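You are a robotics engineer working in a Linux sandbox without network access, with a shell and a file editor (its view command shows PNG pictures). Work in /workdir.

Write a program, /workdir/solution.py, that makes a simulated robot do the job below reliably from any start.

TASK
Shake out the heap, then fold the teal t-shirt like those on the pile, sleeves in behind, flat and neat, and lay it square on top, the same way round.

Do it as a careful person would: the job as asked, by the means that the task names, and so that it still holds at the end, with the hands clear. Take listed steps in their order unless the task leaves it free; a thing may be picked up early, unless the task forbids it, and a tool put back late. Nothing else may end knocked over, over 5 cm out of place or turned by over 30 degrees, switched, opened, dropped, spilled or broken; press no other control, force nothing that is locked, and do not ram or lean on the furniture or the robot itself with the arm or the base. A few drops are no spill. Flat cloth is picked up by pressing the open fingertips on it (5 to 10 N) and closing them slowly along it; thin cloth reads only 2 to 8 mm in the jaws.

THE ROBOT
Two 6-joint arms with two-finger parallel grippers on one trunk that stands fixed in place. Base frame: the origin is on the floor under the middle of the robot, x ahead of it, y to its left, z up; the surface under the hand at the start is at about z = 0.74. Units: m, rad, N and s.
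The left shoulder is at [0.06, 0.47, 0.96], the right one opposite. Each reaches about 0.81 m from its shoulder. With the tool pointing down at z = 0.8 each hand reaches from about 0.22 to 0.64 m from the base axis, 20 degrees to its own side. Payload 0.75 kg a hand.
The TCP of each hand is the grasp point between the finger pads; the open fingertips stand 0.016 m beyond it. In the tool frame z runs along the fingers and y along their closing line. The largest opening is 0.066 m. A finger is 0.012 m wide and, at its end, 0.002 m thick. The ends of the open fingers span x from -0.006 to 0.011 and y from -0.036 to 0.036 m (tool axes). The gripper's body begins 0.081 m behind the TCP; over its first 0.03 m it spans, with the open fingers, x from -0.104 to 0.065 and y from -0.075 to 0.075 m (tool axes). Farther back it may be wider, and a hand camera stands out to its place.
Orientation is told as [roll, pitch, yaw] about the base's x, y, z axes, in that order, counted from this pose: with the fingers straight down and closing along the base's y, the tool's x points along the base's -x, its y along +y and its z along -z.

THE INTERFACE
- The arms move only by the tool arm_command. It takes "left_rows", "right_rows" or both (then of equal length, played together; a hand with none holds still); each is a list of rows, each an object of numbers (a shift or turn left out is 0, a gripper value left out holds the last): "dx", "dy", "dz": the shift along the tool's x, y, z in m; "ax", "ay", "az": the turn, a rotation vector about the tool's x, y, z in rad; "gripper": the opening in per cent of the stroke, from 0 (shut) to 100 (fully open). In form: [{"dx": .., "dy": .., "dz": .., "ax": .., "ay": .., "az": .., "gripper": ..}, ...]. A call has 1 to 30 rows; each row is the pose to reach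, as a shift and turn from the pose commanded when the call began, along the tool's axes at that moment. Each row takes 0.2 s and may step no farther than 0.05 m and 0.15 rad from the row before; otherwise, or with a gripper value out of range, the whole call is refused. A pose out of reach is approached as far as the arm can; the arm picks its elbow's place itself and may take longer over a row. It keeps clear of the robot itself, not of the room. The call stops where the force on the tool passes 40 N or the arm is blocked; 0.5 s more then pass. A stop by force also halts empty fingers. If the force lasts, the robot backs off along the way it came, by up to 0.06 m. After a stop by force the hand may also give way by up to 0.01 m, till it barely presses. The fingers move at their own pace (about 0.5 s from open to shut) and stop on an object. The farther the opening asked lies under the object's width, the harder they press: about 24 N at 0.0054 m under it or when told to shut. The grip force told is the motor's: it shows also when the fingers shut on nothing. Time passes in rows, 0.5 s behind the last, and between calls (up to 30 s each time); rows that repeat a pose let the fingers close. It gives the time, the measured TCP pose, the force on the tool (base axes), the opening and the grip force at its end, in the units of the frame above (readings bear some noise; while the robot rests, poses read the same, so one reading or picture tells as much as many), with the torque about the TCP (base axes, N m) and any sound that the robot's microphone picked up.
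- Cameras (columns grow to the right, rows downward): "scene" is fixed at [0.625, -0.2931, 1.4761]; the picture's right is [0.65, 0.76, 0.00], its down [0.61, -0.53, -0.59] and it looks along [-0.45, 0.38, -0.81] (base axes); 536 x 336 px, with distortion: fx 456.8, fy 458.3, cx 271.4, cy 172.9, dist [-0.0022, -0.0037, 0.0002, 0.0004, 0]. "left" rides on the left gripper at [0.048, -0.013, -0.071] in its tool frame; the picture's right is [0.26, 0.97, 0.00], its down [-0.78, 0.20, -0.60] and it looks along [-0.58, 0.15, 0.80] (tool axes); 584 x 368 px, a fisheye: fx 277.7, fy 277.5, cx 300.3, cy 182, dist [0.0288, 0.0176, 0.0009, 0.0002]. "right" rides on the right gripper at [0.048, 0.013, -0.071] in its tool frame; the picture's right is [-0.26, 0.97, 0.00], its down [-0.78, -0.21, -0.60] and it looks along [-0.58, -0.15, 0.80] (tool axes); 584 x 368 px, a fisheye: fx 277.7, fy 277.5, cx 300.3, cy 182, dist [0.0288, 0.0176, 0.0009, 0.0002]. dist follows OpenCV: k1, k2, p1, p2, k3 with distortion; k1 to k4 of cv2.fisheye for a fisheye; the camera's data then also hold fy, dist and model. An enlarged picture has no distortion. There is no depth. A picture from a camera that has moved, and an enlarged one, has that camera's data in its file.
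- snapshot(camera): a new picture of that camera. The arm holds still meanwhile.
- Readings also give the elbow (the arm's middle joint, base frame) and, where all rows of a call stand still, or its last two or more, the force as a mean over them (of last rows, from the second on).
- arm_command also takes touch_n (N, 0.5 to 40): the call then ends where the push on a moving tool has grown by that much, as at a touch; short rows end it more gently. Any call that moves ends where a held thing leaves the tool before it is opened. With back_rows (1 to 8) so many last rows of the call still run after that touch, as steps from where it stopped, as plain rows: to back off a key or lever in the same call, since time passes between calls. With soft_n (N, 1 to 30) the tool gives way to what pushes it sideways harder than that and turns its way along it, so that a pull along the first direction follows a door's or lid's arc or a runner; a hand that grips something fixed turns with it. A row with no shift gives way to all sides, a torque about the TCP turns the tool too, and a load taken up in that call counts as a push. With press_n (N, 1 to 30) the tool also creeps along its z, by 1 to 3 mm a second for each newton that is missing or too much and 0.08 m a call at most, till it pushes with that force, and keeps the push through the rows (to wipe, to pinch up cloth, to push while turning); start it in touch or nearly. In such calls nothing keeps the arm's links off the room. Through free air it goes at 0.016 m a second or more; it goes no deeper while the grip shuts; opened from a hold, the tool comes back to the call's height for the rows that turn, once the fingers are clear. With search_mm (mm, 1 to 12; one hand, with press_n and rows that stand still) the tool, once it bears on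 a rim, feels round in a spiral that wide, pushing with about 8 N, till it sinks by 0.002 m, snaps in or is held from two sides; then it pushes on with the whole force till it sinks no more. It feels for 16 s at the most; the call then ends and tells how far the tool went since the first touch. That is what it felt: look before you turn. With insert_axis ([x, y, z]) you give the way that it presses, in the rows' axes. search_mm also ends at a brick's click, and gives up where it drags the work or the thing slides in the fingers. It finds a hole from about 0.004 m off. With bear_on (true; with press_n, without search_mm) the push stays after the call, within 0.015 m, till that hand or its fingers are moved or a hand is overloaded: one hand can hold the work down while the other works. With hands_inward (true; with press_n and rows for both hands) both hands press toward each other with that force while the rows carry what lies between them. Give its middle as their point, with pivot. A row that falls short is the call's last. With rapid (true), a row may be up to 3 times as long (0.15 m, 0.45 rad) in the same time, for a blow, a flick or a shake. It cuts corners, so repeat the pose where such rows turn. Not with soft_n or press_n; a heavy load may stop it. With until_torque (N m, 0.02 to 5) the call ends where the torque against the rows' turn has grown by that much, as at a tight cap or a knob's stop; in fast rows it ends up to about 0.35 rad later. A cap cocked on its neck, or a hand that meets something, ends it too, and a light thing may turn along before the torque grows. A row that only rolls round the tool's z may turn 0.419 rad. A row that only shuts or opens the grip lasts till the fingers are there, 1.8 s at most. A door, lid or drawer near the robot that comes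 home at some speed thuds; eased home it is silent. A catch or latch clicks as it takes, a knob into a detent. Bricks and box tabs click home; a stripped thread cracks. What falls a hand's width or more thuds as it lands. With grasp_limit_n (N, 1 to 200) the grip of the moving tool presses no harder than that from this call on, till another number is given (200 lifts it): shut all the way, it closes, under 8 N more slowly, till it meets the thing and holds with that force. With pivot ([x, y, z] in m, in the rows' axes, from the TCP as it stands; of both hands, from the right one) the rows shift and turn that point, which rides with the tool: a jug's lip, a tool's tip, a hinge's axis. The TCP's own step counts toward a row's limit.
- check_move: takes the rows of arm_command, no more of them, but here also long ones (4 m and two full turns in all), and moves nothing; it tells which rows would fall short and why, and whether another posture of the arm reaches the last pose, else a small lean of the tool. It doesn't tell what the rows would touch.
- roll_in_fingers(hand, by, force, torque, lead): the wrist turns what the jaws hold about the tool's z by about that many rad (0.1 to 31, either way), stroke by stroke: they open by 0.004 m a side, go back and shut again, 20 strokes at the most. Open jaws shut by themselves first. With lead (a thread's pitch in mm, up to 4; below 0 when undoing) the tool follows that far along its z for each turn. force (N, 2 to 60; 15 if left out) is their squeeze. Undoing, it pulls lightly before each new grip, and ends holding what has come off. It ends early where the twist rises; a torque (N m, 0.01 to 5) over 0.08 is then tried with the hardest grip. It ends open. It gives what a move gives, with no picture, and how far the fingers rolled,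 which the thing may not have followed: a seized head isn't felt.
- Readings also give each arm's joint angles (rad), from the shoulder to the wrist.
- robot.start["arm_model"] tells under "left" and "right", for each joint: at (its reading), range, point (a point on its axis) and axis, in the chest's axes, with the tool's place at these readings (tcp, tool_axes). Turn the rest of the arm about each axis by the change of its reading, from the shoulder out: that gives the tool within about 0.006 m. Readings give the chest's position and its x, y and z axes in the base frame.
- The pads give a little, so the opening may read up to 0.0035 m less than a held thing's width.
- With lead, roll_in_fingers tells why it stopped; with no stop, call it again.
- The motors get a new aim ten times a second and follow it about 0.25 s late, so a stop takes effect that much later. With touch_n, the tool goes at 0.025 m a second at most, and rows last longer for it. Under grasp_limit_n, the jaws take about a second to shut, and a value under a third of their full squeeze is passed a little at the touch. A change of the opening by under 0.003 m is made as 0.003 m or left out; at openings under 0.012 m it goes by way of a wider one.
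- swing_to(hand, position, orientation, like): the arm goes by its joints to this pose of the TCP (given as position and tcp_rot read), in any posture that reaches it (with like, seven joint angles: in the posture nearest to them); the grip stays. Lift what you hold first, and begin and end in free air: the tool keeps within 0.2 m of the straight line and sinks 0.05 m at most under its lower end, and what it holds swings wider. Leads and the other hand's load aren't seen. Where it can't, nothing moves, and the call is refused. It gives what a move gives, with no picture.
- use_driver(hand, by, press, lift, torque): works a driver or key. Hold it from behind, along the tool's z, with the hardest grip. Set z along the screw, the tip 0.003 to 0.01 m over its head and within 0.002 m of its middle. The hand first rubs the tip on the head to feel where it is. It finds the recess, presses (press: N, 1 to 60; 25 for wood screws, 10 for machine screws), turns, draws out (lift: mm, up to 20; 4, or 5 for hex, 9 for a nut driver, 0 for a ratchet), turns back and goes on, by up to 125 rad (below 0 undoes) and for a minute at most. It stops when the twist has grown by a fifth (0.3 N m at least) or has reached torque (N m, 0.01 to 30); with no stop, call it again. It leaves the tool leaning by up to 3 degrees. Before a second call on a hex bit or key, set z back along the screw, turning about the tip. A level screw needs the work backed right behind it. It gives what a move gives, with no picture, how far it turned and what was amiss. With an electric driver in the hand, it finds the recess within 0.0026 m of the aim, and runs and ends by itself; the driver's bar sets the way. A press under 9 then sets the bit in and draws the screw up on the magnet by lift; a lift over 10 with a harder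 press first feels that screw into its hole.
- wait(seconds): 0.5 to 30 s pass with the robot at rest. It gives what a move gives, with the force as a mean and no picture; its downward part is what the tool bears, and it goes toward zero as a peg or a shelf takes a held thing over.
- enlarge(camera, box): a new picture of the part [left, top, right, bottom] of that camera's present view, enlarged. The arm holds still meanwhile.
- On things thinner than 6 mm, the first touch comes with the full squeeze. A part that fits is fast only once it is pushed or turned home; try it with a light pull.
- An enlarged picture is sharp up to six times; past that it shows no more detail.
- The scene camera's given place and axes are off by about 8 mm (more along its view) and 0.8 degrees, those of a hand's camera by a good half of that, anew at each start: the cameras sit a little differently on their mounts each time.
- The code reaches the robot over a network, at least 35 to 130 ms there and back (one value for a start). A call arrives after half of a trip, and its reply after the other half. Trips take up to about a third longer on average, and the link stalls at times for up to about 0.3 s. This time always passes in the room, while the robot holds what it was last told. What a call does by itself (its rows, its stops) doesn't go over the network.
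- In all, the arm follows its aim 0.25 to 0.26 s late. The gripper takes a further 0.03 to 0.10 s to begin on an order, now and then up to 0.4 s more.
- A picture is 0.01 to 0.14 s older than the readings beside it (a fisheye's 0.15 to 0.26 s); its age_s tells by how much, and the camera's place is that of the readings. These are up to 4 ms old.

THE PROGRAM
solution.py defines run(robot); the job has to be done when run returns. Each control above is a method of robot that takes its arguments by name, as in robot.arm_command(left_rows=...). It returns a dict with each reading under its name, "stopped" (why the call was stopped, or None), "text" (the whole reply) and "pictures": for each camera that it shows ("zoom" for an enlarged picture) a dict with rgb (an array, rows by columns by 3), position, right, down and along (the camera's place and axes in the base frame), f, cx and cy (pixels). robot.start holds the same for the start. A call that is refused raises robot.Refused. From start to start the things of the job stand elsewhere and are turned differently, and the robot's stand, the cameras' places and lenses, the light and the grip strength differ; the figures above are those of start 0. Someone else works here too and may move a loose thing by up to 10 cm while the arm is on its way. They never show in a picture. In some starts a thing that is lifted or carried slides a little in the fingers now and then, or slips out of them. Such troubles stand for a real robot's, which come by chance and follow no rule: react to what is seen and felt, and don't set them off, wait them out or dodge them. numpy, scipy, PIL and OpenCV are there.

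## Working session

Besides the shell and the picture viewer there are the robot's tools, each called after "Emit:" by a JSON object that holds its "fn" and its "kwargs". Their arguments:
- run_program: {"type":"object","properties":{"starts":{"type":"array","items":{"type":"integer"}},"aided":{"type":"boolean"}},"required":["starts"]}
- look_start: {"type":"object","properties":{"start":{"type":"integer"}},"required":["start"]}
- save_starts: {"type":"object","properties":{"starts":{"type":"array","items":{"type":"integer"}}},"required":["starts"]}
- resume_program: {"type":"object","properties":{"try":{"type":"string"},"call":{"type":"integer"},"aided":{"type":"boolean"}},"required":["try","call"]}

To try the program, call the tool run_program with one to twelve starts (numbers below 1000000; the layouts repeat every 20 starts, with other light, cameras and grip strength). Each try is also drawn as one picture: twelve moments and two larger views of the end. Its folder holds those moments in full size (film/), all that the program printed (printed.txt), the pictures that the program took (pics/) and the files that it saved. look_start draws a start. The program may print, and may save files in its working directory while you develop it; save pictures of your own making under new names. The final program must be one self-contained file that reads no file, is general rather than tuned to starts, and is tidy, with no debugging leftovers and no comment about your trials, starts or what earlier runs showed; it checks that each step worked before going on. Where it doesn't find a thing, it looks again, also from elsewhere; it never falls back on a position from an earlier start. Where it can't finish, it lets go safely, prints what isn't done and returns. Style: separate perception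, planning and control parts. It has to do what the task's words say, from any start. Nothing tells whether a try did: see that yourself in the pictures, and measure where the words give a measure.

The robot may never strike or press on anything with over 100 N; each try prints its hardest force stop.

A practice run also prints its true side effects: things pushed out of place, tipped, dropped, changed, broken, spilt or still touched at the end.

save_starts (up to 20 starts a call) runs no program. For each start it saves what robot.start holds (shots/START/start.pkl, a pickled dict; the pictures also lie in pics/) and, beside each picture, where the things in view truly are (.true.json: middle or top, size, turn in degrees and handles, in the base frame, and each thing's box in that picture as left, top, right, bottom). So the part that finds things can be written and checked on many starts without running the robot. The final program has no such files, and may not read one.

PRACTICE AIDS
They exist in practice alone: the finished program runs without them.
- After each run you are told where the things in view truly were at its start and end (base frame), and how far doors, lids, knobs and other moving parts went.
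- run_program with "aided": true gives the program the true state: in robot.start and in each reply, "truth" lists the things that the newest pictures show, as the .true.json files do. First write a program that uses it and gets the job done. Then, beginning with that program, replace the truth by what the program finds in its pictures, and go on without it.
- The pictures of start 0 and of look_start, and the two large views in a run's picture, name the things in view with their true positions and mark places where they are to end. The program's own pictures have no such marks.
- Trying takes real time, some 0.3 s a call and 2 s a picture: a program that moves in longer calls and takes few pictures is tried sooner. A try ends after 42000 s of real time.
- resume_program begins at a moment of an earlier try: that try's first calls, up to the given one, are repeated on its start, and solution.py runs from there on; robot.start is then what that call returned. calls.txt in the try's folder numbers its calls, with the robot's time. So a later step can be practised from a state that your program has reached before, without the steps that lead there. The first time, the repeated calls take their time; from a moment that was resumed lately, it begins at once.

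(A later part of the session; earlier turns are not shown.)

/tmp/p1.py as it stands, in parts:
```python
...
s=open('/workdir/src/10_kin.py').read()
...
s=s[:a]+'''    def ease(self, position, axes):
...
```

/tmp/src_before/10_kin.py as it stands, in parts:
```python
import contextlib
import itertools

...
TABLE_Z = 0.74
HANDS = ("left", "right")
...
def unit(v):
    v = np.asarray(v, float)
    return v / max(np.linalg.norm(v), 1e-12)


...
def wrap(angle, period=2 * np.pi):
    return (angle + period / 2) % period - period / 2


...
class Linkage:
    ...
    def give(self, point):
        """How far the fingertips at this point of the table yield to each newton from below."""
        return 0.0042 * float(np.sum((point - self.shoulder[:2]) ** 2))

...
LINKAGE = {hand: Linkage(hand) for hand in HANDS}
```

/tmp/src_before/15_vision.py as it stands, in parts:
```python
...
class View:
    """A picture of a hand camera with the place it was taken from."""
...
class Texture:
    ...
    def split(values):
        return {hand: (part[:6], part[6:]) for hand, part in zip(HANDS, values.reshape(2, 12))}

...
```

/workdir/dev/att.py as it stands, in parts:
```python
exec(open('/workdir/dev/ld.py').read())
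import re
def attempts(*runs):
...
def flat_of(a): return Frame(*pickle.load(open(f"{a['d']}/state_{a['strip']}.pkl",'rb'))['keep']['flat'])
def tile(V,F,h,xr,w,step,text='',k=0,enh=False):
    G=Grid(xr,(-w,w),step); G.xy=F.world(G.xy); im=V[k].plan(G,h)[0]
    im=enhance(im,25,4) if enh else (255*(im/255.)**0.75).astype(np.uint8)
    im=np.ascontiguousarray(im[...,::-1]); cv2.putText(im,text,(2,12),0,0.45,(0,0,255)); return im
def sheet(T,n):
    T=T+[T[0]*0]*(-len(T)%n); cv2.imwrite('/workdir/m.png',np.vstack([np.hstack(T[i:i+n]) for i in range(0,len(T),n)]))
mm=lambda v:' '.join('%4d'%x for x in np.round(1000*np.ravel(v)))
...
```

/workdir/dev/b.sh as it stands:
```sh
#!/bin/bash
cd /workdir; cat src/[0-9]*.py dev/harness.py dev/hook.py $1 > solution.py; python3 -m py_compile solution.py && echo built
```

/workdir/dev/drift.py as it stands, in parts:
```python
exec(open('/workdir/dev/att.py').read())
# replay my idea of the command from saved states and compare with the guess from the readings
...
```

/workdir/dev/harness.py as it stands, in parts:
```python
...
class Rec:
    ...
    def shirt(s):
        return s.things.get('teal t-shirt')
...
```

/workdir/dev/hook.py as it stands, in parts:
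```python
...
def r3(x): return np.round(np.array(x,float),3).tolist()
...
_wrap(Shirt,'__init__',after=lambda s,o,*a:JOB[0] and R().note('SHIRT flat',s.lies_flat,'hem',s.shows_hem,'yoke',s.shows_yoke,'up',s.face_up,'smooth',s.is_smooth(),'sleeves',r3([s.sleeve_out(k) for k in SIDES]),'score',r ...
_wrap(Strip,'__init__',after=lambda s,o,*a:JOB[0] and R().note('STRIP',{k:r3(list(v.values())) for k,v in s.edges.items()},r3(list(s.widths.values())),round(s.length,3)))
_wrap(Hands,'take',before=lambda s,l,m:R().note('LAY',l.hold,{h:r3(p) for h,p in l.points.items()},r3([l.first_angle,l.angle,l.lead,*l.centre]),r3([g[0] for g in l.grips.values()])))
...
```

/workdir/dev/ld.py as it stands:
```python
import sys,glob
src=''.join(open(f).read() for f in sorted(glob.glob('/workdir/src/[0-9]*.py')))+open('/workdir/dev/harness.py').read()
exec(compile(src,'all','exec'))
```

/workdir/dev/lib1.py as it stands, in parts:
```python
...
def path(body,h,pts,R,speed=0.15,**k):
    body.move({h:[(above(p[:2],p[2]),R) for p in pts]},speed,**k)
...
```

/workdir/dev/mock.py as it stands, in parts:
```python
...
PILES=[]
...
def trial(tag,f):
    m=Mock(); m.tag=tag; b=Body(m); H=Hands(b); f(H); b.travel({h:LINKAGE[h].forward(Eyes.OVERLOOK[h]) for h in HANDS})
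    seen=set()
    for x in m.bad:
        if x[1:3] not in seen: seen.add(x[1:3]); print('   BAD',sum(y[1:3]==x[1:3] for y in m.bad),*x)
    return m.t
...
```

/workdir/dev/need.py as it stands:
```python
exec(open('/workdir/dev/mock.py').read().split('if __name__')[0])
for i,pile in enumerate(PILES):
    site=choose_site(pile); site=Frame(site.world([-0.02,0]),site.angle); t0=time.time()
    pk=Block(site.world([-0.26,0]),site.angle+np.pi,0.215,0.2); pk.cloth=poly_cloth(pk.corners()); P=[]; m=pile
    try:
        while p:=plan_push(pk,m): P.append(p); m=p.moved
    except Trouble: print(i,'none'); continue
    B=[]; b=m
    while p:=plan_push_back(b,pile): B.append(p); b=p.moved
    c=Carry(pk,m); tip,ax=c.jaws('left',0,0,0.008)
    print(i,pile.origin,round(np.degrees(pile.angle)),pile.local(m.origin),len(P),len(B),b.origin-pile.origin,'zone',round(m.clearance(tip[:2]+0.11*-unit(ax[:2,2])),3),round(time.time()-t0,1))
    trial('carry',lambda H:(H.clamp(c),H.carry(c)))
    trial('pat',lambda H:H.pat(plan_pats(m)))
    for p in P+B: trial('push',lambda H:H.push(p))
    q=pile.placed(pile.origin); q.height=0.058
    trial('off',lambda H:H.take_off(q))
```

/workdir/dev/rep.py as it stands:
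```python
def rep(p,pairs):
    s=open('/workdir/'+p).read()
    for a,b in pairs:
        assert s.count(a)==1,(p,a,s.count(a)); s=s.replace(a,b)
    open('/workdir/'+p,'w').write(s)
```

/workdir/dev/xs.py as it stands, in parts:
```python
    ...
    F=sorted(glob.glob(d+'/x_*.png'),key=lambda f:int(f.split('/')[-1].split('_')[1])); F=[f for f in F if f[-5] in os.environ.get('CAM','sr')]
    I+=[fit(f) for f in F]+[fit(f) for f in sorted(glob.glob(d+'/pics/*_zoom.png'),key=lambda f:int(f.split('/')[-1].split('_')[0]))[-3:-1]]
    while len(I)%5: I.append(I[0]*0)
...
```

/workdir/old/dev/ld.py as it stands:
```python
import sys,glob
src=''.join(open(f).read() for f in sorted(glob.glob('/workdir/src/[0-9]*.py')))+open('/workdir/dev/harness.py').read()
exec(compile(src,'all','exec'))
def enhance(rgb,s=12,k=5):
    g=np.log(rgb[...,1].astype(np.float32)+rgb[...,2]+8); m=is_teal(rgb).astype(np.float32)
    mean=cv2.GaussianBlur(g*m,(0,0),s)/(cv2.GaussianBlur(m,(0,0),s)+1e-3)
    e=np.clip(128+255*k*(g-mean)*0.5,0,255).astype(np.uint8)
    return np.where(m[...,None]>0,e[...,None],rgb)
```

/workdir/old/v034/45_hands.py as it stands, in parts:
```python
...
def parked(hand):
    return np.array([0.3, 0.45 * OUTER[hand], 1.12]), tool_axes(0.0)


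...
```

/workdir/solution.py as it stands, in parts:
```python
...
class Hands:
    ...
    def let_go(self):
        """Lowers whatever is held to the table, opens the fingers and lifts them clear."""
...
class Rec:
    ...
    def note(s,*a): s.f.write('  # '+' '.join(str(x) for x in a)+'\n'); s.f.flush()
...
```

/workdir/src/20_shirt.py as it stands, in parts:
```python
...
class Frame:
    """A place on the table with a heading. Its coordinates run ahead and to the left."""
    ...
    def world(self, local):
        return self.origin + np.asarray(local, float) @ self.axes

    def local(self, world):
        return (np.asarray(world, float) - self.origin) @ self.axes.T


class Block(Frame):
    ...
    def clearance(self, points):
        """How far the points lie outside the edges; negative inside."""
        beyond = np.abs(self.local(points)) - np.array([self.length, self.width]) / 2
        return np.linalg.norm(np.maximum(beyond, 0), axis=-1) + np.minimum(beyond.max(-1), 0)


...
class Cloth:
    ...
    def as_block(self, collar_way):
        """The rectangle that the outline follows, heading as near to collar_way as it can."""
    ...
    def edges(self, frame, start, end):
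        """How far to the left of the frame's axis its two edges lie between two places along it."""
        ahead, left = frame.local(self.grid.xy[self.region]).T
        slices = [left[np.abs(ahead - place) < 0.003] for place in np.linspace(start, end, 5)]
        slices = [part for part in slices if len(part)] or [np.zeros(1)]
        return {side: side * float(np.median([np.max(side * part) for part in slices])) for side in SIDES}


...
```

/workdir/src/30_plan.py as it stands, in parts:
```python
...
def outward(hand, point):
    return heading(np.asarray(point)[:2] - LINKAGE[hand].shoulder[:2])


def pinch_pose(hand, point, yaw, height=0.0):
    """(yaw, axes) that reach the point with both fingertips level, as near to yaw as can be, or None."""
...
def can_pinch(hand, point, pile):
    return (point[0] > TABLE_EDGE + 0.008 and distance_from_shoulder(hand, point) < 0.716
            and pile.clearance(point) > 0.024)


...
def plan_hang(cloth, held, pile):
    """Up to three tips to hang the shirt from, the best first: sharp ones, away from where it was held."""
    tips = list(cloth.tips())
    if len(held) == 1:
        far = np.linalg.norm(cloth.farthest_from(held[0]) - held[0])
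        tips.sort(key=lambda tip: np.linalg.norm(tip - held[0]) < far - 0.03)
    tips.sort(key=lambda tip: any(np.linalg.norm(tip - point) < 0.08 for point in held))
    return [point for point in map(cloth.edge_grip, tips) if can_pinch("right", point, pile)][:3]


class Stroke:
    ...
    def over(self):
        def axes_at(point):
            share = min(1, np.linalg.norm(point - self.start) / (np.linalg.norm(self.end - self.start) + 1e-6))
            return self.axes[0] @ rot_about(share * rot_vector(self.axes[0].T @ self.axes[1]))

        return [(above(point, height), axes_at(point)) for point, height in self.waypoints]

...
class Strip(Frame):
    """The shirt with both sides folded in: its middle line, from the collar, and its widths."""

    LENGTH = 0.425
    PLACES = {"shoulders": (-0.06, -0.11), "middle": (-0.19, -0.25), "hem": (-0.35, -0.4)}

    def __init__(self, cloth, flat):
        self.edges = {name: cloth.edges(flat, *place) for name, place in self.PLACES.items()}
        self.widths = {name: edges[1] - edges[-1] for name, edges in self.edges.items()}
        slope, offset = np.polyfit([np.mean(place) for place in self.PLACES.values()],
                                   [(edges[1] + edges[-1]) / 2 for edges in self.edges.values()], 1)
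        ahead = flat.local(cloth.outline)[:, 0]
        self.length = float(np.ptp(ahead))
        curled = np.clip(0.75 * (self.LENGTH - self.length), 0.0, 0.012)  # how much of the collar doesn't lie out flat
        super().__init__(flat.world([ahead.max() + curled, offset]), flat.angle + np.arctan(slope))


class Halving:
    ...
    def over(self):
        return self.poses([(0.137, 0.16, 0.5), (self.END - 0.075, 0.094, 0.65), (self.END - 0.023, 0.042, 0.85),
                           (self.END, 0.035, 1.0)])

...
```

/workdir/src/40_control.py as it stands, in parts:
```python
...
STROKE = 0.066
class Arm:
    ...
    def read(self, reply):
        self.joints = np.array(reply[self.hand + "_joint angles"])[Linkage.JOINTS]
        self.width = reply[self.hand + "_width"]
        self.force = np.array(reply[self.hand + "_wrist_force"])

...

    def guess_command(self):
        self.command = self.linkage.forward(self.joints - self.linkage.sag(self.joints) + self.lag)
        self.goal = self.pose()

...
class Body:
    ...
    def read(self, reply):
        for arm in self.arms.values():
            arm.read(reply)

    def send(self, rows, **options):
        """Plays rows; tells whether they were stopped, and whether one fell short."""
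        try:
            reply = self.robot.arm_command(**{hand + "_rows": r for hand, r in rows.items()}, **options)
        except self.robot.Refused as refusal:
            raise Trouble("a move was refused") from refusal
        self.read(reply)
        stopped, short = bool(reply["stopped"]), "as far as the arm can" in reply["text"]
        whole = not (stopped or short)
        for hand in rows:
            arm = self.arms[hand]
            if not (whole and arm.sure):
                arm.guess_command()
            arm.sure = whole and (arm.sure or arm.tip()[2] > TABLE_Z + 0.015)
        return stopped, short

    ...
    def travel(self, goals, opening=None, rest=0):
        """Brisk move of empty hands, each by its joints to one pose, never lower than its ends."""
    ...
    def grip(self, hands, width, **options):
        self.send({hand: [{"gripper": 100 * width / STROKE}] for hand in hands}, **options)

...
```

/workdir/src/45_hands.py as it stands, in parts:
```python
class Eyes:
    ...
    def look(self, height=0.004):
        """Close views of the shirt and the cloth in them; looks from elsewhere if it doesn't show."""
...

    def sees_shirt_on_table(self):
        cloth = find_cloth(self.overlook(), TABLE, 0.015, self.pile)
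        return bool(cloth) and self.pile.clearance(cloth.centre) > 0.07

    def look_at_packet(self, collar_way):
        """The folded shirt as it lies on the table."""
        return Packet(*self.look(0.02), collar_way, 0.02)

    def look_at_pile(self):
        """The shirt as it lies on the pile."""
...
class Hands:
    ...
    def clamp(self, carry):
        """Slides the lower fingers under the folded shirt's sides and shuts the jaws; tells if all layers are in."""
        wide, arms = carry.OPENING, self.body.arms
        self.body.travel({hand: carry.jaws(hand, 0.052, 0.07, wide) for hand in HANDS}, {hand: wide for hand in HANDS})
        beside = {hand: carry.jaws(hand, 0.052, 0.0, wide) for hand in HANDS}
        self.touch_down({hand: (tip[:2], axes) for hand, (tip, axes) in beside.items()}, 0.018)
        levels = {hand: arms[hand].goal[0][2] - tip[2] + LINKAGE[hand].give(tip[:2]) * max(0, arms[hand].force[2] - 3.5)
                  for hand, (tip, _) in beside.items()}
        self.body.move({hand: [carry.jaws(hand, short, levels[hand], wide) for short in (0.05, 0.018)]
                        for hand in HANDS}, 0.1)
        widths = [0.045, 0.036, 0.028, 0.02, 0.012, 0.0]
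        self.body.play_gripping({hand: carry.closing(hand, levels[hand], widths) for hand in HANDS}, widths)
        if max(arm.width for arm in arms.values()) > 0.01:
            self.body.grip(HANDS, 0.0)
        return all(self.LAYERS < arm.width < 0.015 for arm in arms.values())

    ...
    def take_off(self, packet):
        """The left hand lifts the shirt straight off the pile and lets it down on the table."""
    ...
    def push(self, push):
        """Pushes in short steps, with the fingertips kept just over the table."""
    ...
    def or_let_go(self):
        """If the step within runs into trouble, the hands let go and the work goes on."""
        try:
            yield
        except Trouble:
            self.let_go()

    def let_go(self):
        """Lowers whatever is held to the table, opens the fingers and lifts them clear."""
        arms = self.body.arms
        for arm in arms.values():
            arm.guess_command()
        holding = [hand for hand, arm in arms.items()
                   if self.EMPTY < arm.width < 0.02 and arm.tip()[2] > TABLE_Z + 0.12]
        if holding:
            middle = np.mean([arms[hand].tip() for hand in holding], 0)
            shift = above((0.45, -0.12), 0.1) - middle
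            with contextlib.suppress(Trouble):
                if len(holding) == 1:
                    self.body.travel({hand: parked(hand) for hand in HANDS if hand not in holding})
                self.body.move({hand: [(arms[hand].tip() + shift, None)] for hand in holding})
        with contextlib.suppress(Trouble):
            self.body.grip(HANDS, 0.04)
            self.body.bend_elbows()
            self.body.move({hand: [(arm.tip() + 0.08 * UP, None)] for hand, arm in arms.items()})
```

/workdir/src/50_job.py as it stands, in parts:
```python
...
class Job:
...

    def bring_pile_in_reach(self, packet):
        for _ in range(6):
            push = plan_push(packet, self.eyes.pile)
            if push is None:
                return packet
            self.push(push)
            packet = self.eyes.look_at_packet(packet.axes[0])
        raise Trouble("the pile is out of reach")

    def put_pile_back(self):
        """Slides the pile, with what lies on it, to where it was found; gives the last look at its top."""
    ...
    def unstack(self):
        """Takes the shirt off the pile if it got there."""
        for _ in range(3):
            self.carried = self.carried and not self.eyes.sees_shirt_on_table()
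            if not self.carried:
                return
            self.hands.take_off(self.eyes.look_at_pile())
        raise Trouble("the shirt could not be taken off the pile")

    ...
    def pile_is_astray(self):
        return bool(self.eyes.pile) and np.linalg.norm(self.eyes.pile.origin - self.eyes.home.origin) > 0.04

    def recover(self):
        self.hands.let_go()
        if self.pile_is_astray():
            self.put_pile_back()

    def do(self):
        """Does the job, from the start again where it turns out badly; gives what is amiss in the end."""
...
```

```bash
cd /workdir && cat > /tmp/p5.py <<'EOF'
import sys; sys.path.insert(0,'/workdir/dev')
from rep import rep
rep('src/40_control.py',[
('''    def guess_command(self):
''','''    def is_astray(self):
        """Whether the open hand stands in free air, and yet off its goal."""
        tip = self.tip()
        return self.width > 0.02 and tip[2] > TABLE_Z + 0.06 and np.linalg.norm((tip - self.goal[0])[:2]) > 0.02

    def guess_command(self):
'''),
('''        for hand in rows:
            arm = self.arms[hand]
            if not (whole and arm.sure):
                arm.guess_command()
            arm.sure = whole and (arm.sure or arm.tip()[2] > TABLE_Z + 0.015)
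''','''        for hand in HANDS if stopped else rows:
            arm = self.arms[hand]
            if not (whole and arm.sure) or (arm.is_astray() and "rapid" not in options):
                arm.guess_command()
                arm.sure = whole and arm.tip()[2] > TABLE_Z + 0.015
''')])
rep('src/45_hands.py',[
('''        levels = {hand: arms[hand].goal[0][2] - tip[2] + LINKAGE[hand].give(tip[:2]) * max(0, arms[hand].force[2] - 3.5)
                  for hand, (tip, _) in beside.items()}
''','''        levels = {}  # where each lower finger only just bears on the table
        for hand, (tip, _) in beside.items():
            relief = 0.55 * LINKAGE[hand].give(tip[:2]) * max(0.0, arms[hand].force[2] - 3.5)
            levels[hand] = arms[hand].goal[0][2] - tip[2] + relief
'''),
('''            with contextlib.suppress(Trouble):
                if len(holding) == 1:
                    self.body.travel({hand: parked(hand) for hand in HANDS if hand not in holding})
''','''            with contextlib.suppress(Trouble):
                for idle in set(HANDS) - set(holding):
                    self.body.grip([idle], STROKE)
                    self.body.travel({idle: parked(idle)})
'''),
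])
rep('src/50_job.py',[
('''    def bring_pile_in_reach(self, packet):
        for _ in range(6):
''','''    def bring_pile_in_reach(self, packet):
        """Slides the pile to where both hands reach it; gives the last look at the folded shirt."""
        short = np.zeros(2)  # by how much the pushes so far fell short
        for _ in range(7):
'''),
('''            self.push(push)
            packet = self.eyes.look_at_packet(packet.axes[0])
''','''            push.length += np.clip(short @ unit(push.shift), 0.0, 0.025)
            self.push(push)
            packet = self.eyes.look_at_packet(packet.axes[0])
            short += push.moved.origin - self.eyes.pile.origin
''')])
EOF
python3 /tmp/p5.py; cat > dev/strips.py <<'EOF'
exec(open('/workdir/dev/att.py').read())
R=[];T=[]
for a in attempts(*sys.argv[1:]):
    V,c,p,t,x=look(a,'strip'); F=flat_of(a); s=Strip(c,F); e={k:c.edges(s,*pl) for k,pl in {'top':(-0.04,-0.05),**Strip.PLACES}.items()}
    row=[*[v for k in e for v in e[k].values()],*s.local(t['neck'][:2]),np.degrees(wrap(s.angle-F.angle))/1000]
    if 'swept' in a:
        V2,c2,p,t2,x=look(a,'swept'); b=c2.as_block(-s.axes[0]); row+=[*s.local(t2['neck'][:2]),*c2.edges(s,-0.34,-0.36).values(),*c2.edges(s,-0.2,-0.22).values(),np.degrees(wrap(b.angle-s.angle-np.pi))/1000]
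        R.append(row); print(a['name'],mm(row[:8]),'|',mm(row[8:11]),'|',mm(row[11:]))
        G=Frame(s.world([-0.21,0]),s.angle+np.pi); T.append(np.vstack([tile(V,G,0.008,(-0.23,0.23),0.12,0.002,a['name'],1),tile(V2,G,0.02,(-0.07,0.23),0.12,0.002,'',1),tile(V2,G,0.02,(-0.07,0.23),0.12,0.002,'',0)]))
for f in (np.mean,np.std): row=f(R,0); print('     ',mm(row[:8]),'|',mm(row[8:11]),'|',mm(row[11:]))
sheet(T,15)
EOF
python3 dev/strips.py 061
```

```text
120/0   82  -90   86  -93   90  -74   69  -78 |  -14   -4   -1 | -375   -4   80  -88  113  -73    9
121/0   83  -85   85  -87   86  -80   78  -81 |  -12    2   -2 | -364    8   78  -84  102  -66    4
121/1   87  -94   89  -91   90  -82   77  -81 |   -7   -1   -1 | -368    4   83  -83   96  -83    1
122/0   90  -93   88  -89   81  -74   73  -81 |   -9   -3    0 | -376   -3   87  -85   91  -85   -1
122/1   81  -91   86  -91   91  -81   74  -79 |  -13   -6    0 | -376   -2   73  -92   78 -106   -2
123/0   83  -83   88  -89   88  -79   81  -85 |  -21    1   -3 | -371    6   83  -89  107  -75    5
123/1   88  -90   92  -97   91  -77   78  -84 |  -20   -5   -2 | -386   20   95  -84   92  -87   -2
124/0   87  -95   92  -92   93  -82   76  -82 |  -13    0   -2 | -389    2   81  -93   90  -95    1
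125/0   83  -96   88  -93   94  -82   79  -87 |  -17   -6    0 | -375   -4   83  -87  116  -74    7
126/0   84  -88   89  -93   93  -77   80  -90 |  -21   -7   -2 | -361  -17   73  -95  109  -77    7
130/0   89  -90   91  -92   87  -80   76  -79 |  -20    6   -3 | -379    7   85  -90  112  -71    9
131/0   91  -92   90  -87   88  -83   76  -78 |  -12   11   -3 | -379   15   82  -91   97  -81    4
137/0   87  -85   88  -85   90  -82   81  -83 |  -24   19   -3 | -382   12   82  -88   94  -96    1
138/0   83  -96   86  -89   91  -79   80  -86 |  -17   -7   -1 | -383   -7   87  -89   96  -81    3
139/0   86  -98   90  -92   92  -81   75  -83 |  -17   -7    0 | -378   -5   79  -91   93  -89    1
        86  -91   88  -91   90  -80   77  -82 |  -16    0   -2 | -376    2   82  -89   99  -83    3
         3    4    2    3    3    3    3    3 |    5    7    1 |    7    9    5    3   10   10    4
```

View /workdir/m.png

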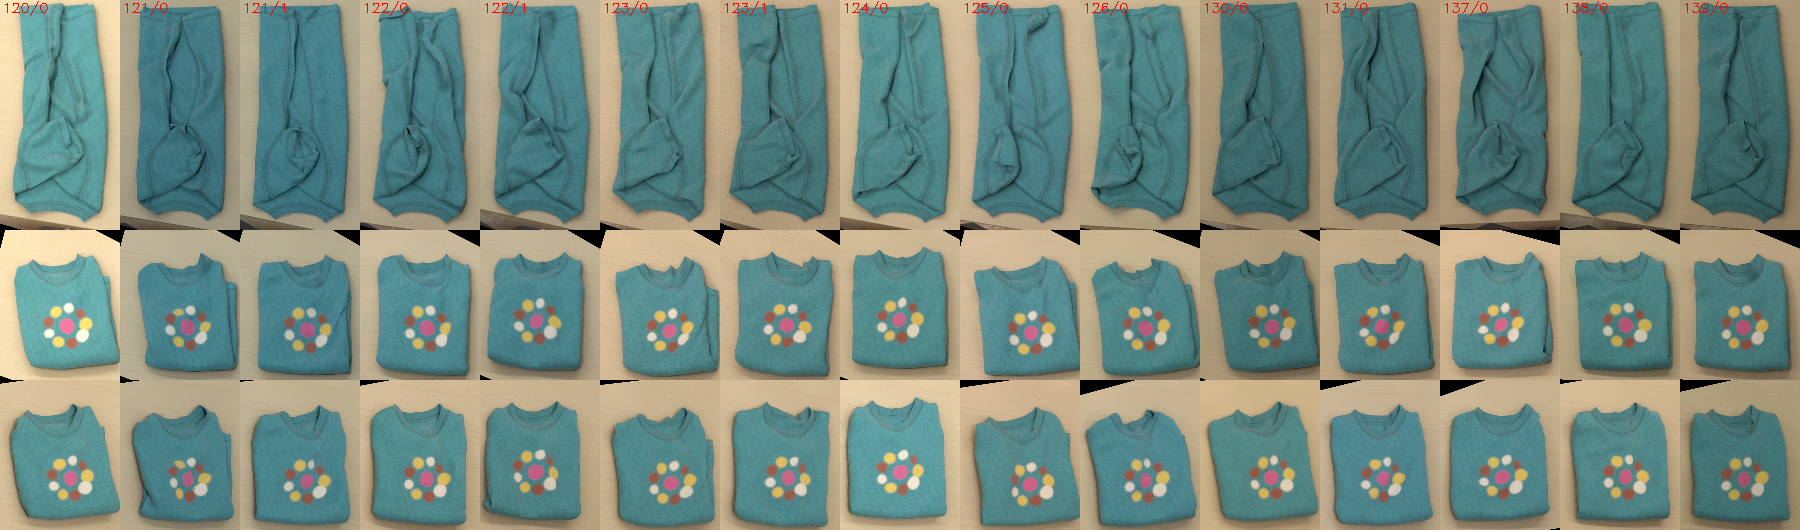

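```bash
cd /workdir && cat > /tmp/p6.py <<'EOF'
import sys; sys.path.insert(0,'/workdir/dev')
from rep import rep
rep('src/10_kin.py',[('import contextlib\n','''"""Shakes out the teal t-shirt, folds it like those on the pile and lays it on top of them.

The hands hang, stretch and shake the shirt till it lies face down, roll its sides and sleeves onto
its back, fold it in half and carry it over. A pile that both hands can't reach is slid nearer for
that, and then back. The hand cameras check each stage; a shirt that isn't neat is folded anew.
"""

import contextlib
''')])
rep('src/40_control.py',[
('''        arm = self.arms[hand]
        if box:
            view = View(hand, arm.joints, self.robot.enlarge(camera=hand, box=box)["pictures"]["zoom"])
        else:
            view = View(hand, arm.joints, self.robot.snapshot(camera=hand)["pictures"][hand])
''','''        """A view from the hand's camera, of the part in the box if that can be enlarged."""
        arm, picture = self.arms[hand], None
        if box:
            with contextlib.suppress(self.robot.Refused):
                picture = self.robot.enlarge(camera=hand, box=box)["pictures"]["zoom"]
        view = View(hand, arm.joints, picture or self.robot.snapshot(camera=hand)["pictures"][hand])
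''')])
rep('src/45_hands.py',[
('''    def sees_shirt_on_table(self):
''','''    def sees_shirt_beside_pile(self, distance):
'''),
('self.pile.clearance(cloth.centre) > 0.07','self.pile.clearance(cloth.centre) > distance')])
rep('src/50_job.py',[
('''        for _ in range(3):
            self.carried = self.carried and not self.eyes.sees_shirt_on_table()
            if not self.carried:
                return
            self.hands.take_off(self.eyes.look_at_pile())
''','''        for distance in (0.07, 0.04, 0.0):
            self.carried = self.carried and not self.eyes.sees_shirt_beside_pile(distance)
            if not self.carried:
                return
            with self.hands.or_let_go():
                self.hands.take_off(self.eyes.look_at_pile())
'''),
('''        if self.pile_is_astray():
            self.put_pile_back()
''','''        if self.pile_is_astray():
            with self.hands.or_let_go():
                self.put_pile_back()
''')])
EOF
python3 /tmp/p6.py; cat > /tmp/q.py <<'EOF'
exec(open('/workdir/dev/mock.py').read().split('if __name__')[0])
bad=[(round(x,3),round(y,2)) for x in np.arange(0.244,0.8,0.01) for y in np.arange(-0.68,0.3,0.02) if can_pinch('right',np.array([x,y]),PILES[19]) and pinch_pose('right',np.array([x,y]),outward('right',(x,y))) is None]
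print(len(bad),bad[:30])
EOF
python3 /tmp/q.py; python3 dev/need.py | grep -c BAD; awk 'length>120{print FILENAME": "FNR}' src/*.py; cat src/[0-9]*.py > /tmp/s.py; python3 -m pyflakes /tmp/s.py 2>&1 | head; python3 - <<'EOF'
import re,ast
s=open('/tmp/s.py').read(); t=ast.parse(s)
names=set()
for n in ast.walk(t):
    if isinstance(n,(ast.FunctionDef,ast.ClassDef)): names.add(n.name)
    if isinstance(n,ast.Attribute) and isinstance(n.ctx,ast.Store): names.add(n.attr)
    if isinstance(n,ast.Name) and isinstance(n.ctx,ast.Store): names.add(n.id)
loads=set(n.attr for n in ast.walk(t) if isinstance(n,ast.Attribute) and isinstance(n.ctx,ast.Load))|set(n.id for n in ast.walk(t) if isinstance(n,ast.Name) and isinstance(n.ctx,ast.Load))
print(names-loads)
EOF
grep -n "widths\b" src/30_plan.py | head -5
```

```text
1 [(np.float64(0.244), np.float64(0.22))]
0
python3.13: No module named pyflakes
{'_'}
300:    """The shirt with both sides folded in: its middle line, from the collar, and its widths."""
307:        self.widths = {name: edges[1] - edges[-1] for name, edges in self.edges.items()}
395:    def closing(self, hand, height, widths):
398:                for width in widths]
```

```bash
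cd /workdir && cat > /tmp/p7.py <<'EOF'
import sys; sys.path.insert(0,'/workdir/dev')
from rep import rep
rep('src/30_plan.py',[
('''its middle line, from the collar, and its widths."""''','''its middle line, from the collar."""'''),
('''    PLACES = {"shoulders": (-0.06, -0.11), "middle": (-0.19, -0.25), "hem": (-0.35, -0.4)}
''','''    PLACES = np.array([(-0.06, -0.11), (-0.19, -0.25), (-0.35, -0.4)])  # shoulders, middle and hem
'''),
('''        self.edges = {name: cloth.edges(flat, *place) for name, place in self.PLACES.items()}
        self.widths = {name: edges[1] - edges[-1] for name, edges in self.edges.items()}
        slope, offset = np.polyfit([np.mean(place) for place in self.PLACES.values()],
                                   [(edges[1] + edges[-1]) / 2 for edges in self.edges.values()], 1)
''','''        middles = [sum(cloth.edges(flat, *place).values()) / 2 for place in self.PLACES]
        slope, offset = np.polyfit(self.PLACES.mean(1), middles, 1)
'''),
('''        self.length = float(np.ptp(ahead))
        curled = np.clip(0.75 * (self.LENGTH - self.length), 0.0, 0.012)  # how much of the collar doesn't lie out flat
''','''        curled = np.clip(0.75 * (self.LENGTH - np.ptp(ahead)), 0.0, 0.012)  # how much of the collar doesn't lie flat
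'''),
('''    return [point for point in map(cloth.edge_grip, tips) if can_pinch("right", point, pile)][:3]
''','''    return [point for point in map(cloth.edge_grip, tips)
            if can_pinch("right", point, pile) and pinch_pose("right", point, outward("right", point))][:3]
''')])
rep('dev/hook.py',[("R().note('STRIP',{k:r3(list(v.values())) for k,v in s.edges.items()},r3(list(s.widths.values())),round(s.length,3))","R().note('STRIP',{},r3([np.ptp(list(a[0].edges(a[1],*p).values())) for p in s.PLACES]),r3(np.ptp(a[1].local(a[0].outline)[:,0])))")])
EOF
python3 /tmp/p7.py; cat > /tmp/q.py <<'EOF'
exec(open('/workdir/dev/att.py').read())
a=attempts('061')[0]; V,c,p,t,x=look(a,'strip'); s=Strip(c,flat_of(a)); print(s.local(t['neck'][:2]),plan_hang(c,[],p))
exec(open('/workdir/dev/mock.py').read().split('if __name__')[0])
def f(H):
    H.body.grip(['left'],0.0); H.body.robot.w['right']=0.05; H.let_go(); print([a.tip() for a in H.body.arms.values()])
trial('letgo',f)
EOF
python3 /tmp/q.py; mkdir -p old/v062 && cp src/*.py old/v062/; cat src/[0-9]*.py > solution.py; python3 -m py_compile solution.py && wc -l solution.py
```

```text
[-0.014 -0.004] [array([ 0.666, -0.09 ]), array([ 0.268, -0.148]), array([ 0.267, -0.044])]
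[array([ 0.447, -0.124,  0.926]), array([ 0.3  , -0.452,  1.2  ])]
2077 solution.py
```

Emit:
{"fn": "run_program", "kwargs": {"starts": [147,148,149,152,153,154,155,156,143,150,159,142]}}

```text
start 147: the program ran to its end; ended at 846 s after 599 calls; force stops 0; side effects: none; picture: runs/062_start147/film.png
truly, at the start (base frame, m): teal t-shirt middle [0.463, -0.061, 0.772], its own corners (two of the hem, then the upper outer ends) [[0.376, -0.068, 0.742], [0.449, -0.056, 0.741], [0.509, -0.159, 0.741], [0.405, 0.015, 0.741]], the middle of its top edge [0.551, -0.084, 0.742], 21% lying open; folded teal t-shirt middle [0.422, 0.251, 0.771], turned -101.0 degrees; folded teal t-shirt middle [0.431, 0.249, 0.75], turned -103.0 degrees
truly, at the end (base frame, m): teal t-shirt middle [0.409, 0.246, 0.793], its own corners (two of the hem, then the upper outer ends) [[0.482, 0.231, 0.791], [0.434, 0.213, 0.789], [0.414, 0.217, 0.794], [0.468, 0.244, 0.795]], the middle of its top edge [0.516, 0.225, 0.783], 28% lying open
The shirt lies folded on the pile.

start 148: the program ran to its end; ended at 791 s after 565 calls; force stops 0; side effects: none; picture: runs/062_start148/film.png
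truly, at the start (base frame, m): teal t-shirt middle [0.467, -0.079, 0.772], its own corners (two of the hem, then the upper outer ends) [[0.554, -0.072, 0.742], [0.481, -0.084, 0.741], [0.421, 0.019, 0.741], [0.525, -0.155, 0.741]], the middle of its top edge [0.379, -0.056, 0.742], 21% lying open; folded teal t-shirt middle [0.437, 0.271, 0.771], turned -104.0 degrees; folded teal t-shirt middle [0.447, 0.27, 0.75], turned -106.0 degrees
truly, at the end (base frame, m): teal t-shirt middle [0.423, 0.27, 0.793], its own corners (two of the hem, then the upper outer ends) [[0.49, 0.24, 0.791], [0.474, 0.22, 0.791], [0.456, 0.304, 0.797], [0.455, 0.246, 0.793]], the middle of its top edge [0.527, 0.237, 0.783], 29% lying open
The shirt lies folded on the pile.

start 149: the program ran to its end; ended at 1539 s after 1151 calls; force stops 0; side effects: none; picture: runs/062_start149/film.png
truly, at the start (base frame, m): teal t-shirt middle [0.463, -0.061, 0.772], its own corners (two of the hem, then the upper outer ends) [[0.376, -0.068, 0.742], [0.449, -0.056, 0.741], [0.509, -0.159, 0.741], [0.405, 0.015, 0.741]], the middle of its top edge [0.551, -0.084, 0.742], 21% lying open; folded teal t-shirt middle [0.392, 0.261, 0.771], turned -85.0 degrees; folded teal t-shirt middle [0.404, 0.268, 0.75], turned -88.0 degrees
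truly, at the end (base frame, m): teal t-shirt middle [0.386, 0.235, 0.794], its own corners (two of the hem, then the upper outer ends) [[0.458, 0.224, 0.791], [0.431, 0.176, 0.8], [0.404, 0.298, 0.796], [0.424, 0.212, 0.794]], the middle of its top edge [0.494, 0.233, 0.785], 26% lying open
The shirt lies folded on the pile.

start 152: the program ran to its end; ended at 710 s after 535 calls; force stops 0; side effects: none; picture: runs/062_start152/film.png
truly, at the start (base frame, m): teal t-shirt middle [0.455, -0.054, 0.771], its own corners (two of the hem, then the upper outer ends) [[0.464, -0.014, 0.741], [0.483, -0.064, 0.742], [0.467, -0.174, 0.741], [0.399, -0.017, 0.741]], the middle of its top edge [0.455, -0.078, 0.783], 20% lying open; folded teal t-shirt middle [0.446, 0.287, 0.771], turned -94.0 degrees; folded teal t-shirt middle [0.456, 0.286, 0.75], turned -97.0 degrees
truly, at the end (base frame, m): teal t-shirt middle [0.442, 0.279, 0.793], its own corners (two of the hem, then the upper outer ends) [[0.504, 0.276, 0.793], [0.499, 0.256, 0.792], [0.472, 0.318, 0.802], [0.481, 0.253, 0.793]], the middle of its top edge [0.554, 0.268, 0.792], 29% lying open
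The shirt lies folded on the pile.

start 153: the program ran to its end; ended at 705 s after 519 calls; force stops 0; side effects: none; picture: runs/062_start153/film.png
truly, at the start (base frame, m): teal t-shirt middle [0.455, -0.054, 0.771], its own corners (two of the hem, then the upper outer ends) [[0.464, -0.014, 0.741], [0.483, -0.064, 0.742], [0.467, -0.174, 0.741], [0.399, -0.017, 0.741]], the middle of its top edge [0.455, -0.078, 0.783], 20% lying open; folded teal t-shirt middle [0.429, 0.278, 0.771], turned -105.0 degrees; folded teal t-shirt middle [0.438, 0.278, 0.75], turned -108.0 degrees
truly, at the end (base frame, m): teal t-shirt middle [0.425, 0.281, 0.794], its own corners (two of the hem, then the upper outer ends) [[0.478, 0.246, 0.793], [0.472, 0.235, 0.79], [0.48, 0.331, 0.8], [0.451, 0.246, 0.796]], the middle of its top edge [0.525, 0.245, 0.789], 28% lying open
The shirt lies folded on the pile.

start 154: the program ran to its end; ended at 1197 s after 863 calls; force stops 0; side effects: none; picture: runs/062_start154/film.png
truly, at the start (base frame, m): teal t-shirt middle [0.455, -0.054, 0.771], its own corners (two of the hem, then the upper outer ends) [[0.464, -0.014, 0.741], [0.483, -0.064, 0.742], [0.467, -0.174, 0.741], [0.399, -0.017, 0.741]], the middle of its top edge [0.455, -0.078, 0.783], 20% lying open; folded teal t-shirt middle [0.411, 0.252, 0.771], turned -82.0 degrees; folded teal t-shirt middle [0.422, 0.262, 0.75], turned -85.0 degrees
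truly, at the end (base frame, m): teal t-shirt middle [0.395, 0.251, 0.794], its own corners (two of the hem, then the upper outer ends) [[0.452, 0.3, 0.793], [0.452, 0.254, 0.79], [0.405, 0.31, 0.797], [0.457, 0.255, 0.793]], the middle of its top edge [0.508, 0.266, 0.789], 27% lying open
The shirt lies folded on the pile.

start 155: the program ran to its end; ended at 477 s after 326 calls; force stops 0; side effects: none; picture: runs/062_start155/film.png
truly, at the start (base frame, m): teal t-shirt middle [0.455, -0.054, 0.771], its own corners (two of the hem, then the upper outer ends) [[0.464, -0.014, 0.741], [0.483, -0.064, 0.742], [0.467, -0.174, 0.741], [0.399, -0.017, 0.741]], the middle of its top edge [0.455, -0.078, 0.783], 20% lying open; folded teal t-shirt middle [0.473, 0.252, 0.771], turned -106.0 degrees; folded teal t-shirt middle [0.483, 0.253, 0.75], turned -108.0 degrees
truly, at the end (base frame, m): teal t-shirt middle [0.463, 0.249, 0.793], its own corners (two of the hem, then the upper outer ends) [[0.541, 0.251, 0.792], [0.518, 0.221, 0.788], [0.517, 0.296, 0.799], [0.496, 0.235, 0.794]], the middle of its top edge [0.575, 0.228, 0.783], 29% lying open
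The shirt lies folded on the pile.

start 156: the program ran to its end; ended at 492 s after 371 calls; force stops 0; side effects: none; picture: runs/062_start156/film.png
truly, at the start (base frame, m): teal t-shirt middle [0.455, -0.054, 0.771], its own corners (two of the hem, then the upper outer ends) [[0.464, -0.014, 0.741], [0.483, -0.064, 0.742], [0.467, -0.174, 0.741], [0.399, -0.017, 0.741]], the middle of its top edge [0.455, -0.078, 0.783], 20% lying open; folded teal t-shirt middle [0.426, 0.275, 0.771], turned -112.0 degrees; folded teal t-shirt middle [0.435, 0.279, 0.75], turned -114.0 degrees
truly, at the end (base frame, m): teal t-shirt middle [0.412, 0.258, 0.793], its own corners (two of the hem, then the upper outer ends) [[0.479, 0.236, 0.791], [0.455, 0.201, 0.79], [0.453, 0.283, 0.805], [0.445, 0.233, 0.787]], the middle of its top edge [0.514, 0.21, 0.786], 30% lying open
The shirt lies folded on the pile.

start 143: the program ran to its end; ended at 418 s after 299 calls; force stops 0; side effects: none; picture: runs/062_start143/film.png
truly, at the start (base frame, m): teal t-shirt middle [0.464, -0.061, 0.772], its own corners (two of the hem, then the upper outer ends) [[0.376, -0.068, 0.742], [0.449, -0.056, 0.741], [0.509, -0.159, 0.741], [0.405, 0.015, 0.741]], the middle of its top edge [0.551, -0.084, 0.742], 21% lying open; folded teal t-shirt middle [0.474, 0.243, 0.771], turned -65.0 degrees; folded teal t-shirt middle [0.482, 0.249, 0.75], turned -68.0 degrees
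truly, at the end (base frame, m): teal t-shirt middle [0.456, 0.237, 0.793], its own corners (two of the hem, then the upper outer ends) [[0.494, 0.266, 0.789], [0.508, 0.238, 0.787], [0.474, 0.281, 0.795], [0.507, 0.242, 0.787]], the middle of its top edge [0.561, 0.295, 0.784], 30% lying open
The shirt lies folded on the pile.

start 150: the program ran to its end; ended at 1405 s after 1008 calls; force stops 0; side effects: none; picture: runs/062_start150/film.png
truly, at the start (base frame, m): teal t-shirt middle [0.467, -0.079, 0.772], its own corners (two of the hem, then the upper outer ends) [[0.554, -0.071, 0.742], [0.481, -0.084, 0.741], [0.421, 0.019, 0.741], [0.525, -0.155, 0.741]], the middle of its top edge [0.379, -0.056, 0.742], 21% lying open; folded teal t-shirt middle [0.453, 0.283, 0.771], turned -59.0 degrees; folded teal t-shirt middle [0.459, 0.288, 0.75], turned -61.0 degrees
truly, at the end (base frame, m): teal t-shirt middle [0.438, 0.286, 0.793], its own corners (two of the hem, then the upper outer ends) [[0.495, 0.307, 0.794], [0.499, 0.284, 0.787], [0.471, 0.332, 0.795], [0.467, 0.308, 0.791]], the middle of its top edge [0.53, 0.356, 0.783], 29% lying open
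The shirt lies folded on the pile.

start 159: the program ran to its end; ended at 458 s after 342 calls; force stops 0; side effects: none; picture: runs/062_start159/film.png
truly, at the start (base frame, m): teal t-shirt middle [0.455, -0.054, 0.771], its own corners (two of the hem, then the upper outer ends) [[0.464, -0.014, 0.741], [0.483, -0.064, 0.742], [0.467, -0.174, 0.741], [0.399, -0.017, 0.741]], the middle of its top edge [0.455, -0.078, 0.783], 20% lying open; folded teal t-shirt middle [0.475, 0.303, 0.771], turned -90.0 degrees; folded teal t-shirt middle [0.486, 0.306, 0.75], turned -92.0 degrees
truly, at the end (base frame, m): teal t-shirt middle [0.474, 0.305, 0.795], its own corners (two of the hem, then the upper outer ends) [[0.531, 0.303, 0.792], [0.532, 0.282, 0.791], [0.499, 0.357, 0.798], [0.523, 0.29, 0.789]], the middle of its top edge [0.585, 0.301, 0.783], 27% lying open
The shirt lies folded on the pile.

start 142: the program ran to its end; ended at 428 s after 315 calls; force stops 0; side effects: none; picture: runs/062_start142/film.png
truly, at the start (base frame, m): teal t-shirt middle [0.455, -0.054, 0.771], its own corners (two of the hem, then the upper outer ends) [[0.464, -0.014, 0.741], [0.483, -0.064, 0.742], [0.467, -0.174, 0.741], [0.399, -0.017, 0.741]], the middle of its top edge [0.455, -0.078, 0.783], 20% lying open; folded teal t-shirt middle [0.479, 0.263, 0.771], turned -107.0 degrees; folded teal t-shirt middle [0.489, 0.265, 0.75], turned -109.0 degrees
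truly, at the end (base frame, m): teal t-shirt middle [0.466, 0.259, 0.794], its own corners (two of the hem, then the upper outer ends) [[0.541, 0.254, 0.787], [0.516, 0.22, 0.792], [0.504, 0.309, 0.795], [0.489, 0.235, 0.79]], the middle of its top edge [0.568, 0.229, 0.785], 27% lying open
The shirt lies folded on the pile.
```

```bash
cd /workdir; ls runs/062_start147 runs/062_start147/film; ls runs/062_start147/pics | tail -9; ls runs/062_start147/pics | head -8; tail -3 runs/062_start147/calls.txt | cut -c1-250; cat dev/fin.py
```

```text
runs/062_start147:
calls.txt
film
film.png
pics
printed.txt
solution.py

runs/062_start147/film:
00_0s.png
01_38s.png
02_80s.png
03_117s.png
04_149s.png
05_212s.png
06_265s.png
07_364s.png
08_451s.png
09_623s.png
10_727s.png
11_846s.png
621_zoom.png
647_left.json
647_left.png
648_right.json
648_right.png
649_zoom.json
649_zoom.png
650_zoom.json
650_zoom.png
000_left.json
000_left.png
000_right.json
000_right.png
000_scene.json
000_scene.png
003_left.json
003_left.png
597 845.4 s snapshot
598 845.5 s enlarge
599 845.7 s enlarge
exec(open('/workdir/dev/ld.py').read())
import sys
rows=[]
for d in sorted(glob.glob(f'/workdir/runs/{sys.argv[1]}_start*')):
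    s=d.split('start')[-1]
    if len(sys.argv)>2 and s not in sys.argv[2:]: continue
    L=open(d+'/log.txt').read().split('\n'); look=None; picks={}
    for l in L:
        if '# LOOK' in l: look=int(l.split()[2])
        if '# SHIRT' in l: picks={'flat':look}
        if '# STRIP' in l: picks['strip']=look
        if '# PACKET' in l:
            if 'CLAMPED' in picks: picks['final']=look
            else: picks.setdefault('packet',look)
        if '# clamped True' in l: picks['CLAMPED']=1
    row=[]
    for k in ('flat','strip','packet','final'):
        sc=0.0016
        if k in picks:
            V,c,p,t,x=load_look(f'{d}/views_{picks[k]:03d}.pkl'); m=p.origin if k=='final' else c.centre
            w={'flat':0.26,'strip':0.14,'packet':0.15,'final':0.16}[k]
            G=Grid((m[0]-0.24,m[0]+0.24),(m[1]-w,m[1]+w),sc); im=mosaic(V,G,x['height']); im=(255*(im/255.)**0.8).astype(np.uint8)
            im=draw(im,G,text=s,lines=[(p.corners(),(0,255,255))] if k=='final' else ())
        else: im=np.zeros((300,10,3),np.uint8)
        W=int({'flat':0.52,'strip':0.28,'packet':0.3,'final':0.32}[k]/sc); o=np.zeros((300,W,3),np.uint8); im=im[:300,:W]; o[:im.shape[0],:im.shape[1]]=im; row.append(o)
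    rows.append(np.hstack(row))
if len(rows)%2: rows.append(rows[0]*0)
cv2.imwrite('/workdir/m.png',np.vstack([np.hstack(rows[i:i+2]) for i in range(0,len(rows),2)]))
```

View /workdir/runs/062_start149/film.png

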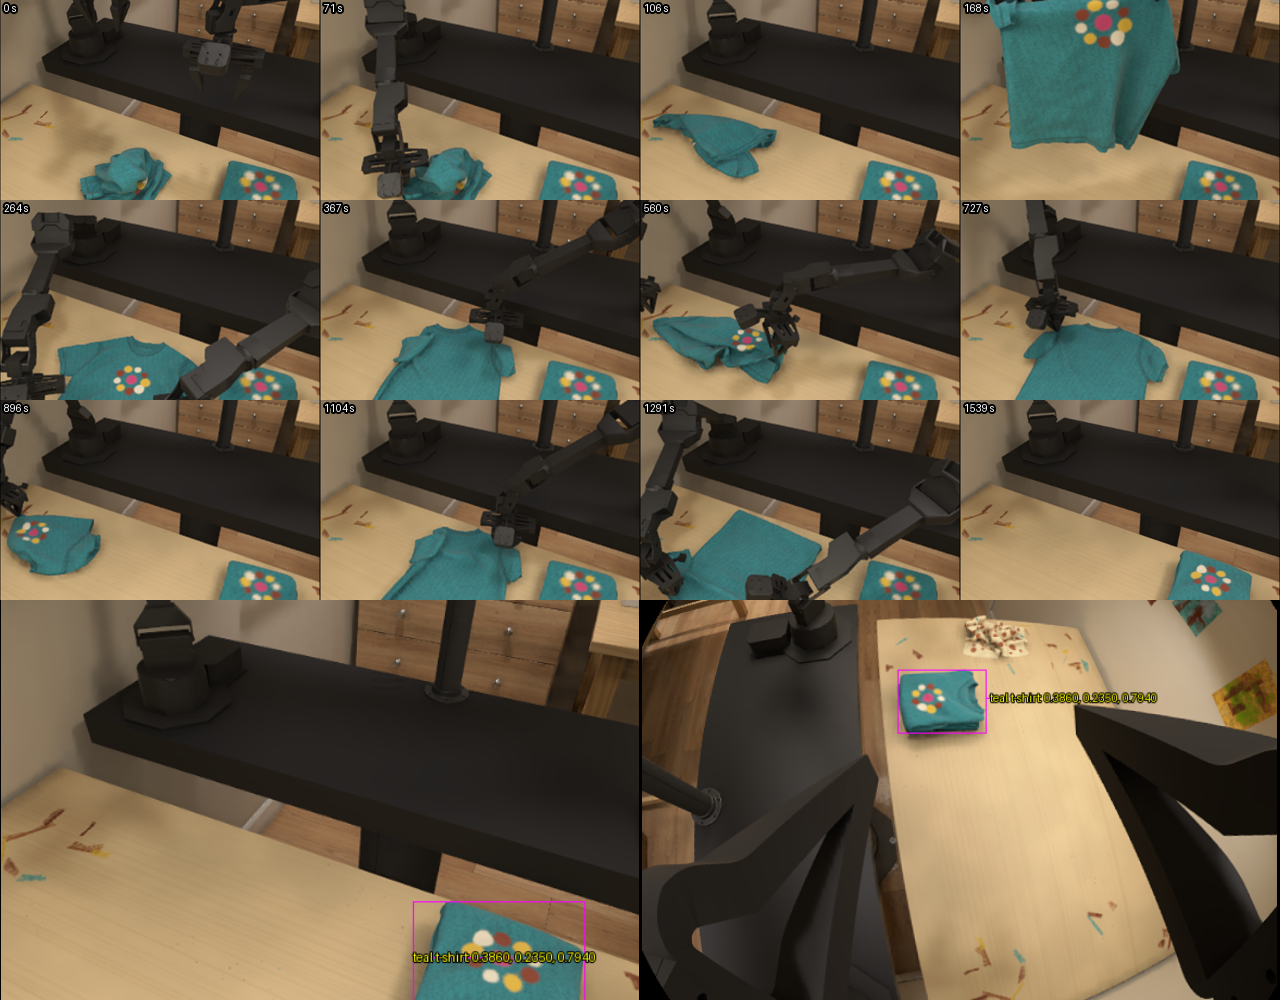

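```bash
cd /workdir && cat runs/062_start147/pics/647_left.json | cut -c1-700; echo; cat runs/062_start147/pics/649_zoom.json | cut -c1-500; echo; ls runs/062_start147/pics | grep png | head -30 | tr '\n' ' '; cat > dev/ends.py <<'EOF'
import sys,glob,cv2,numpy as np
T=[]
for d in sorted(glob.glob(f'/workdir/runs/{sys.argv[1]}_start*')):
    Z=sorted(glob.glob(d+'/pics/*_zoom.png'),key=lambda f:int(f.split('/')[-1].split('_')[0]))[-2:]
    for f in Z:
        im=cv2.imread(f); h,w=im.shape[:2]; im=im[int(h*.12):int(h*.9),int(w*.12):int(w*.88)]; k=310/max(im.shape[:2]); im=cv2.resize(im,None,fx=k,fy=k,interpolation=cv2.INTER_AREA)
        o=np.zeros((310,310,3),np.uint8); o[:im.shape[0],:im.shape[1]]=(255*(im/255.)**0.75)[:310,:310]; cv2.putText(o,d.split('start')[-1],(2,14),0,0.5,(0,0,255)); T.append(o)
T+=[T[0]*0]*(-len(T)%6)
cv2.imwrite('/workdir/m.png',np.vstack([np.hstack(T[i:i+6]) for i in range(0,len(T),6)]))
EOF
python3 dev/ends.py 062
```

```text
{"position": [0.2617, 0.2502, 1.4884], "right": [-0.9687, -0.1682, -0.1824], "down": [-0.0689, 0.8885, -0.4537], "along": [0.2385, -0.4269, -0.8722], "f": 277.7, "cx": 300.3, "cy": 182.0, "fy": 277.5, "dist": [0.0288, 0.0176, 0.0009, 0.0002], "model": "fisheye", "age_s": 0.182}

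{"position": [0.2617, 0.2503, 1.4884], "right": [-0.9688, -0.1683, -0.1824], "down": [-0.069, 0.8885, -0.4538], "along": [0.2384, -0.427, -0.8722], "f": 744.0, "cx": 336.2, "cy": -58.4, "age_s": 0.184}

000_left.png 000_right.png 000_scene.png 003_left.png 006_left.png 008_left.png 010_left.png 013_left.png 015_left.png 017_left.png 020_left.png 022_left.png 026_right.png 028_right.png 030_right.png 033_right.png 035_right.png 038_right.png 040_right.png 042_right.png 045_right.png 049_left.png 050_right.png 051_zoom.png 052_zoom.png 069_left.png 070_right.png 071_zoom.png 072_zoom.png 087_left.png 
```

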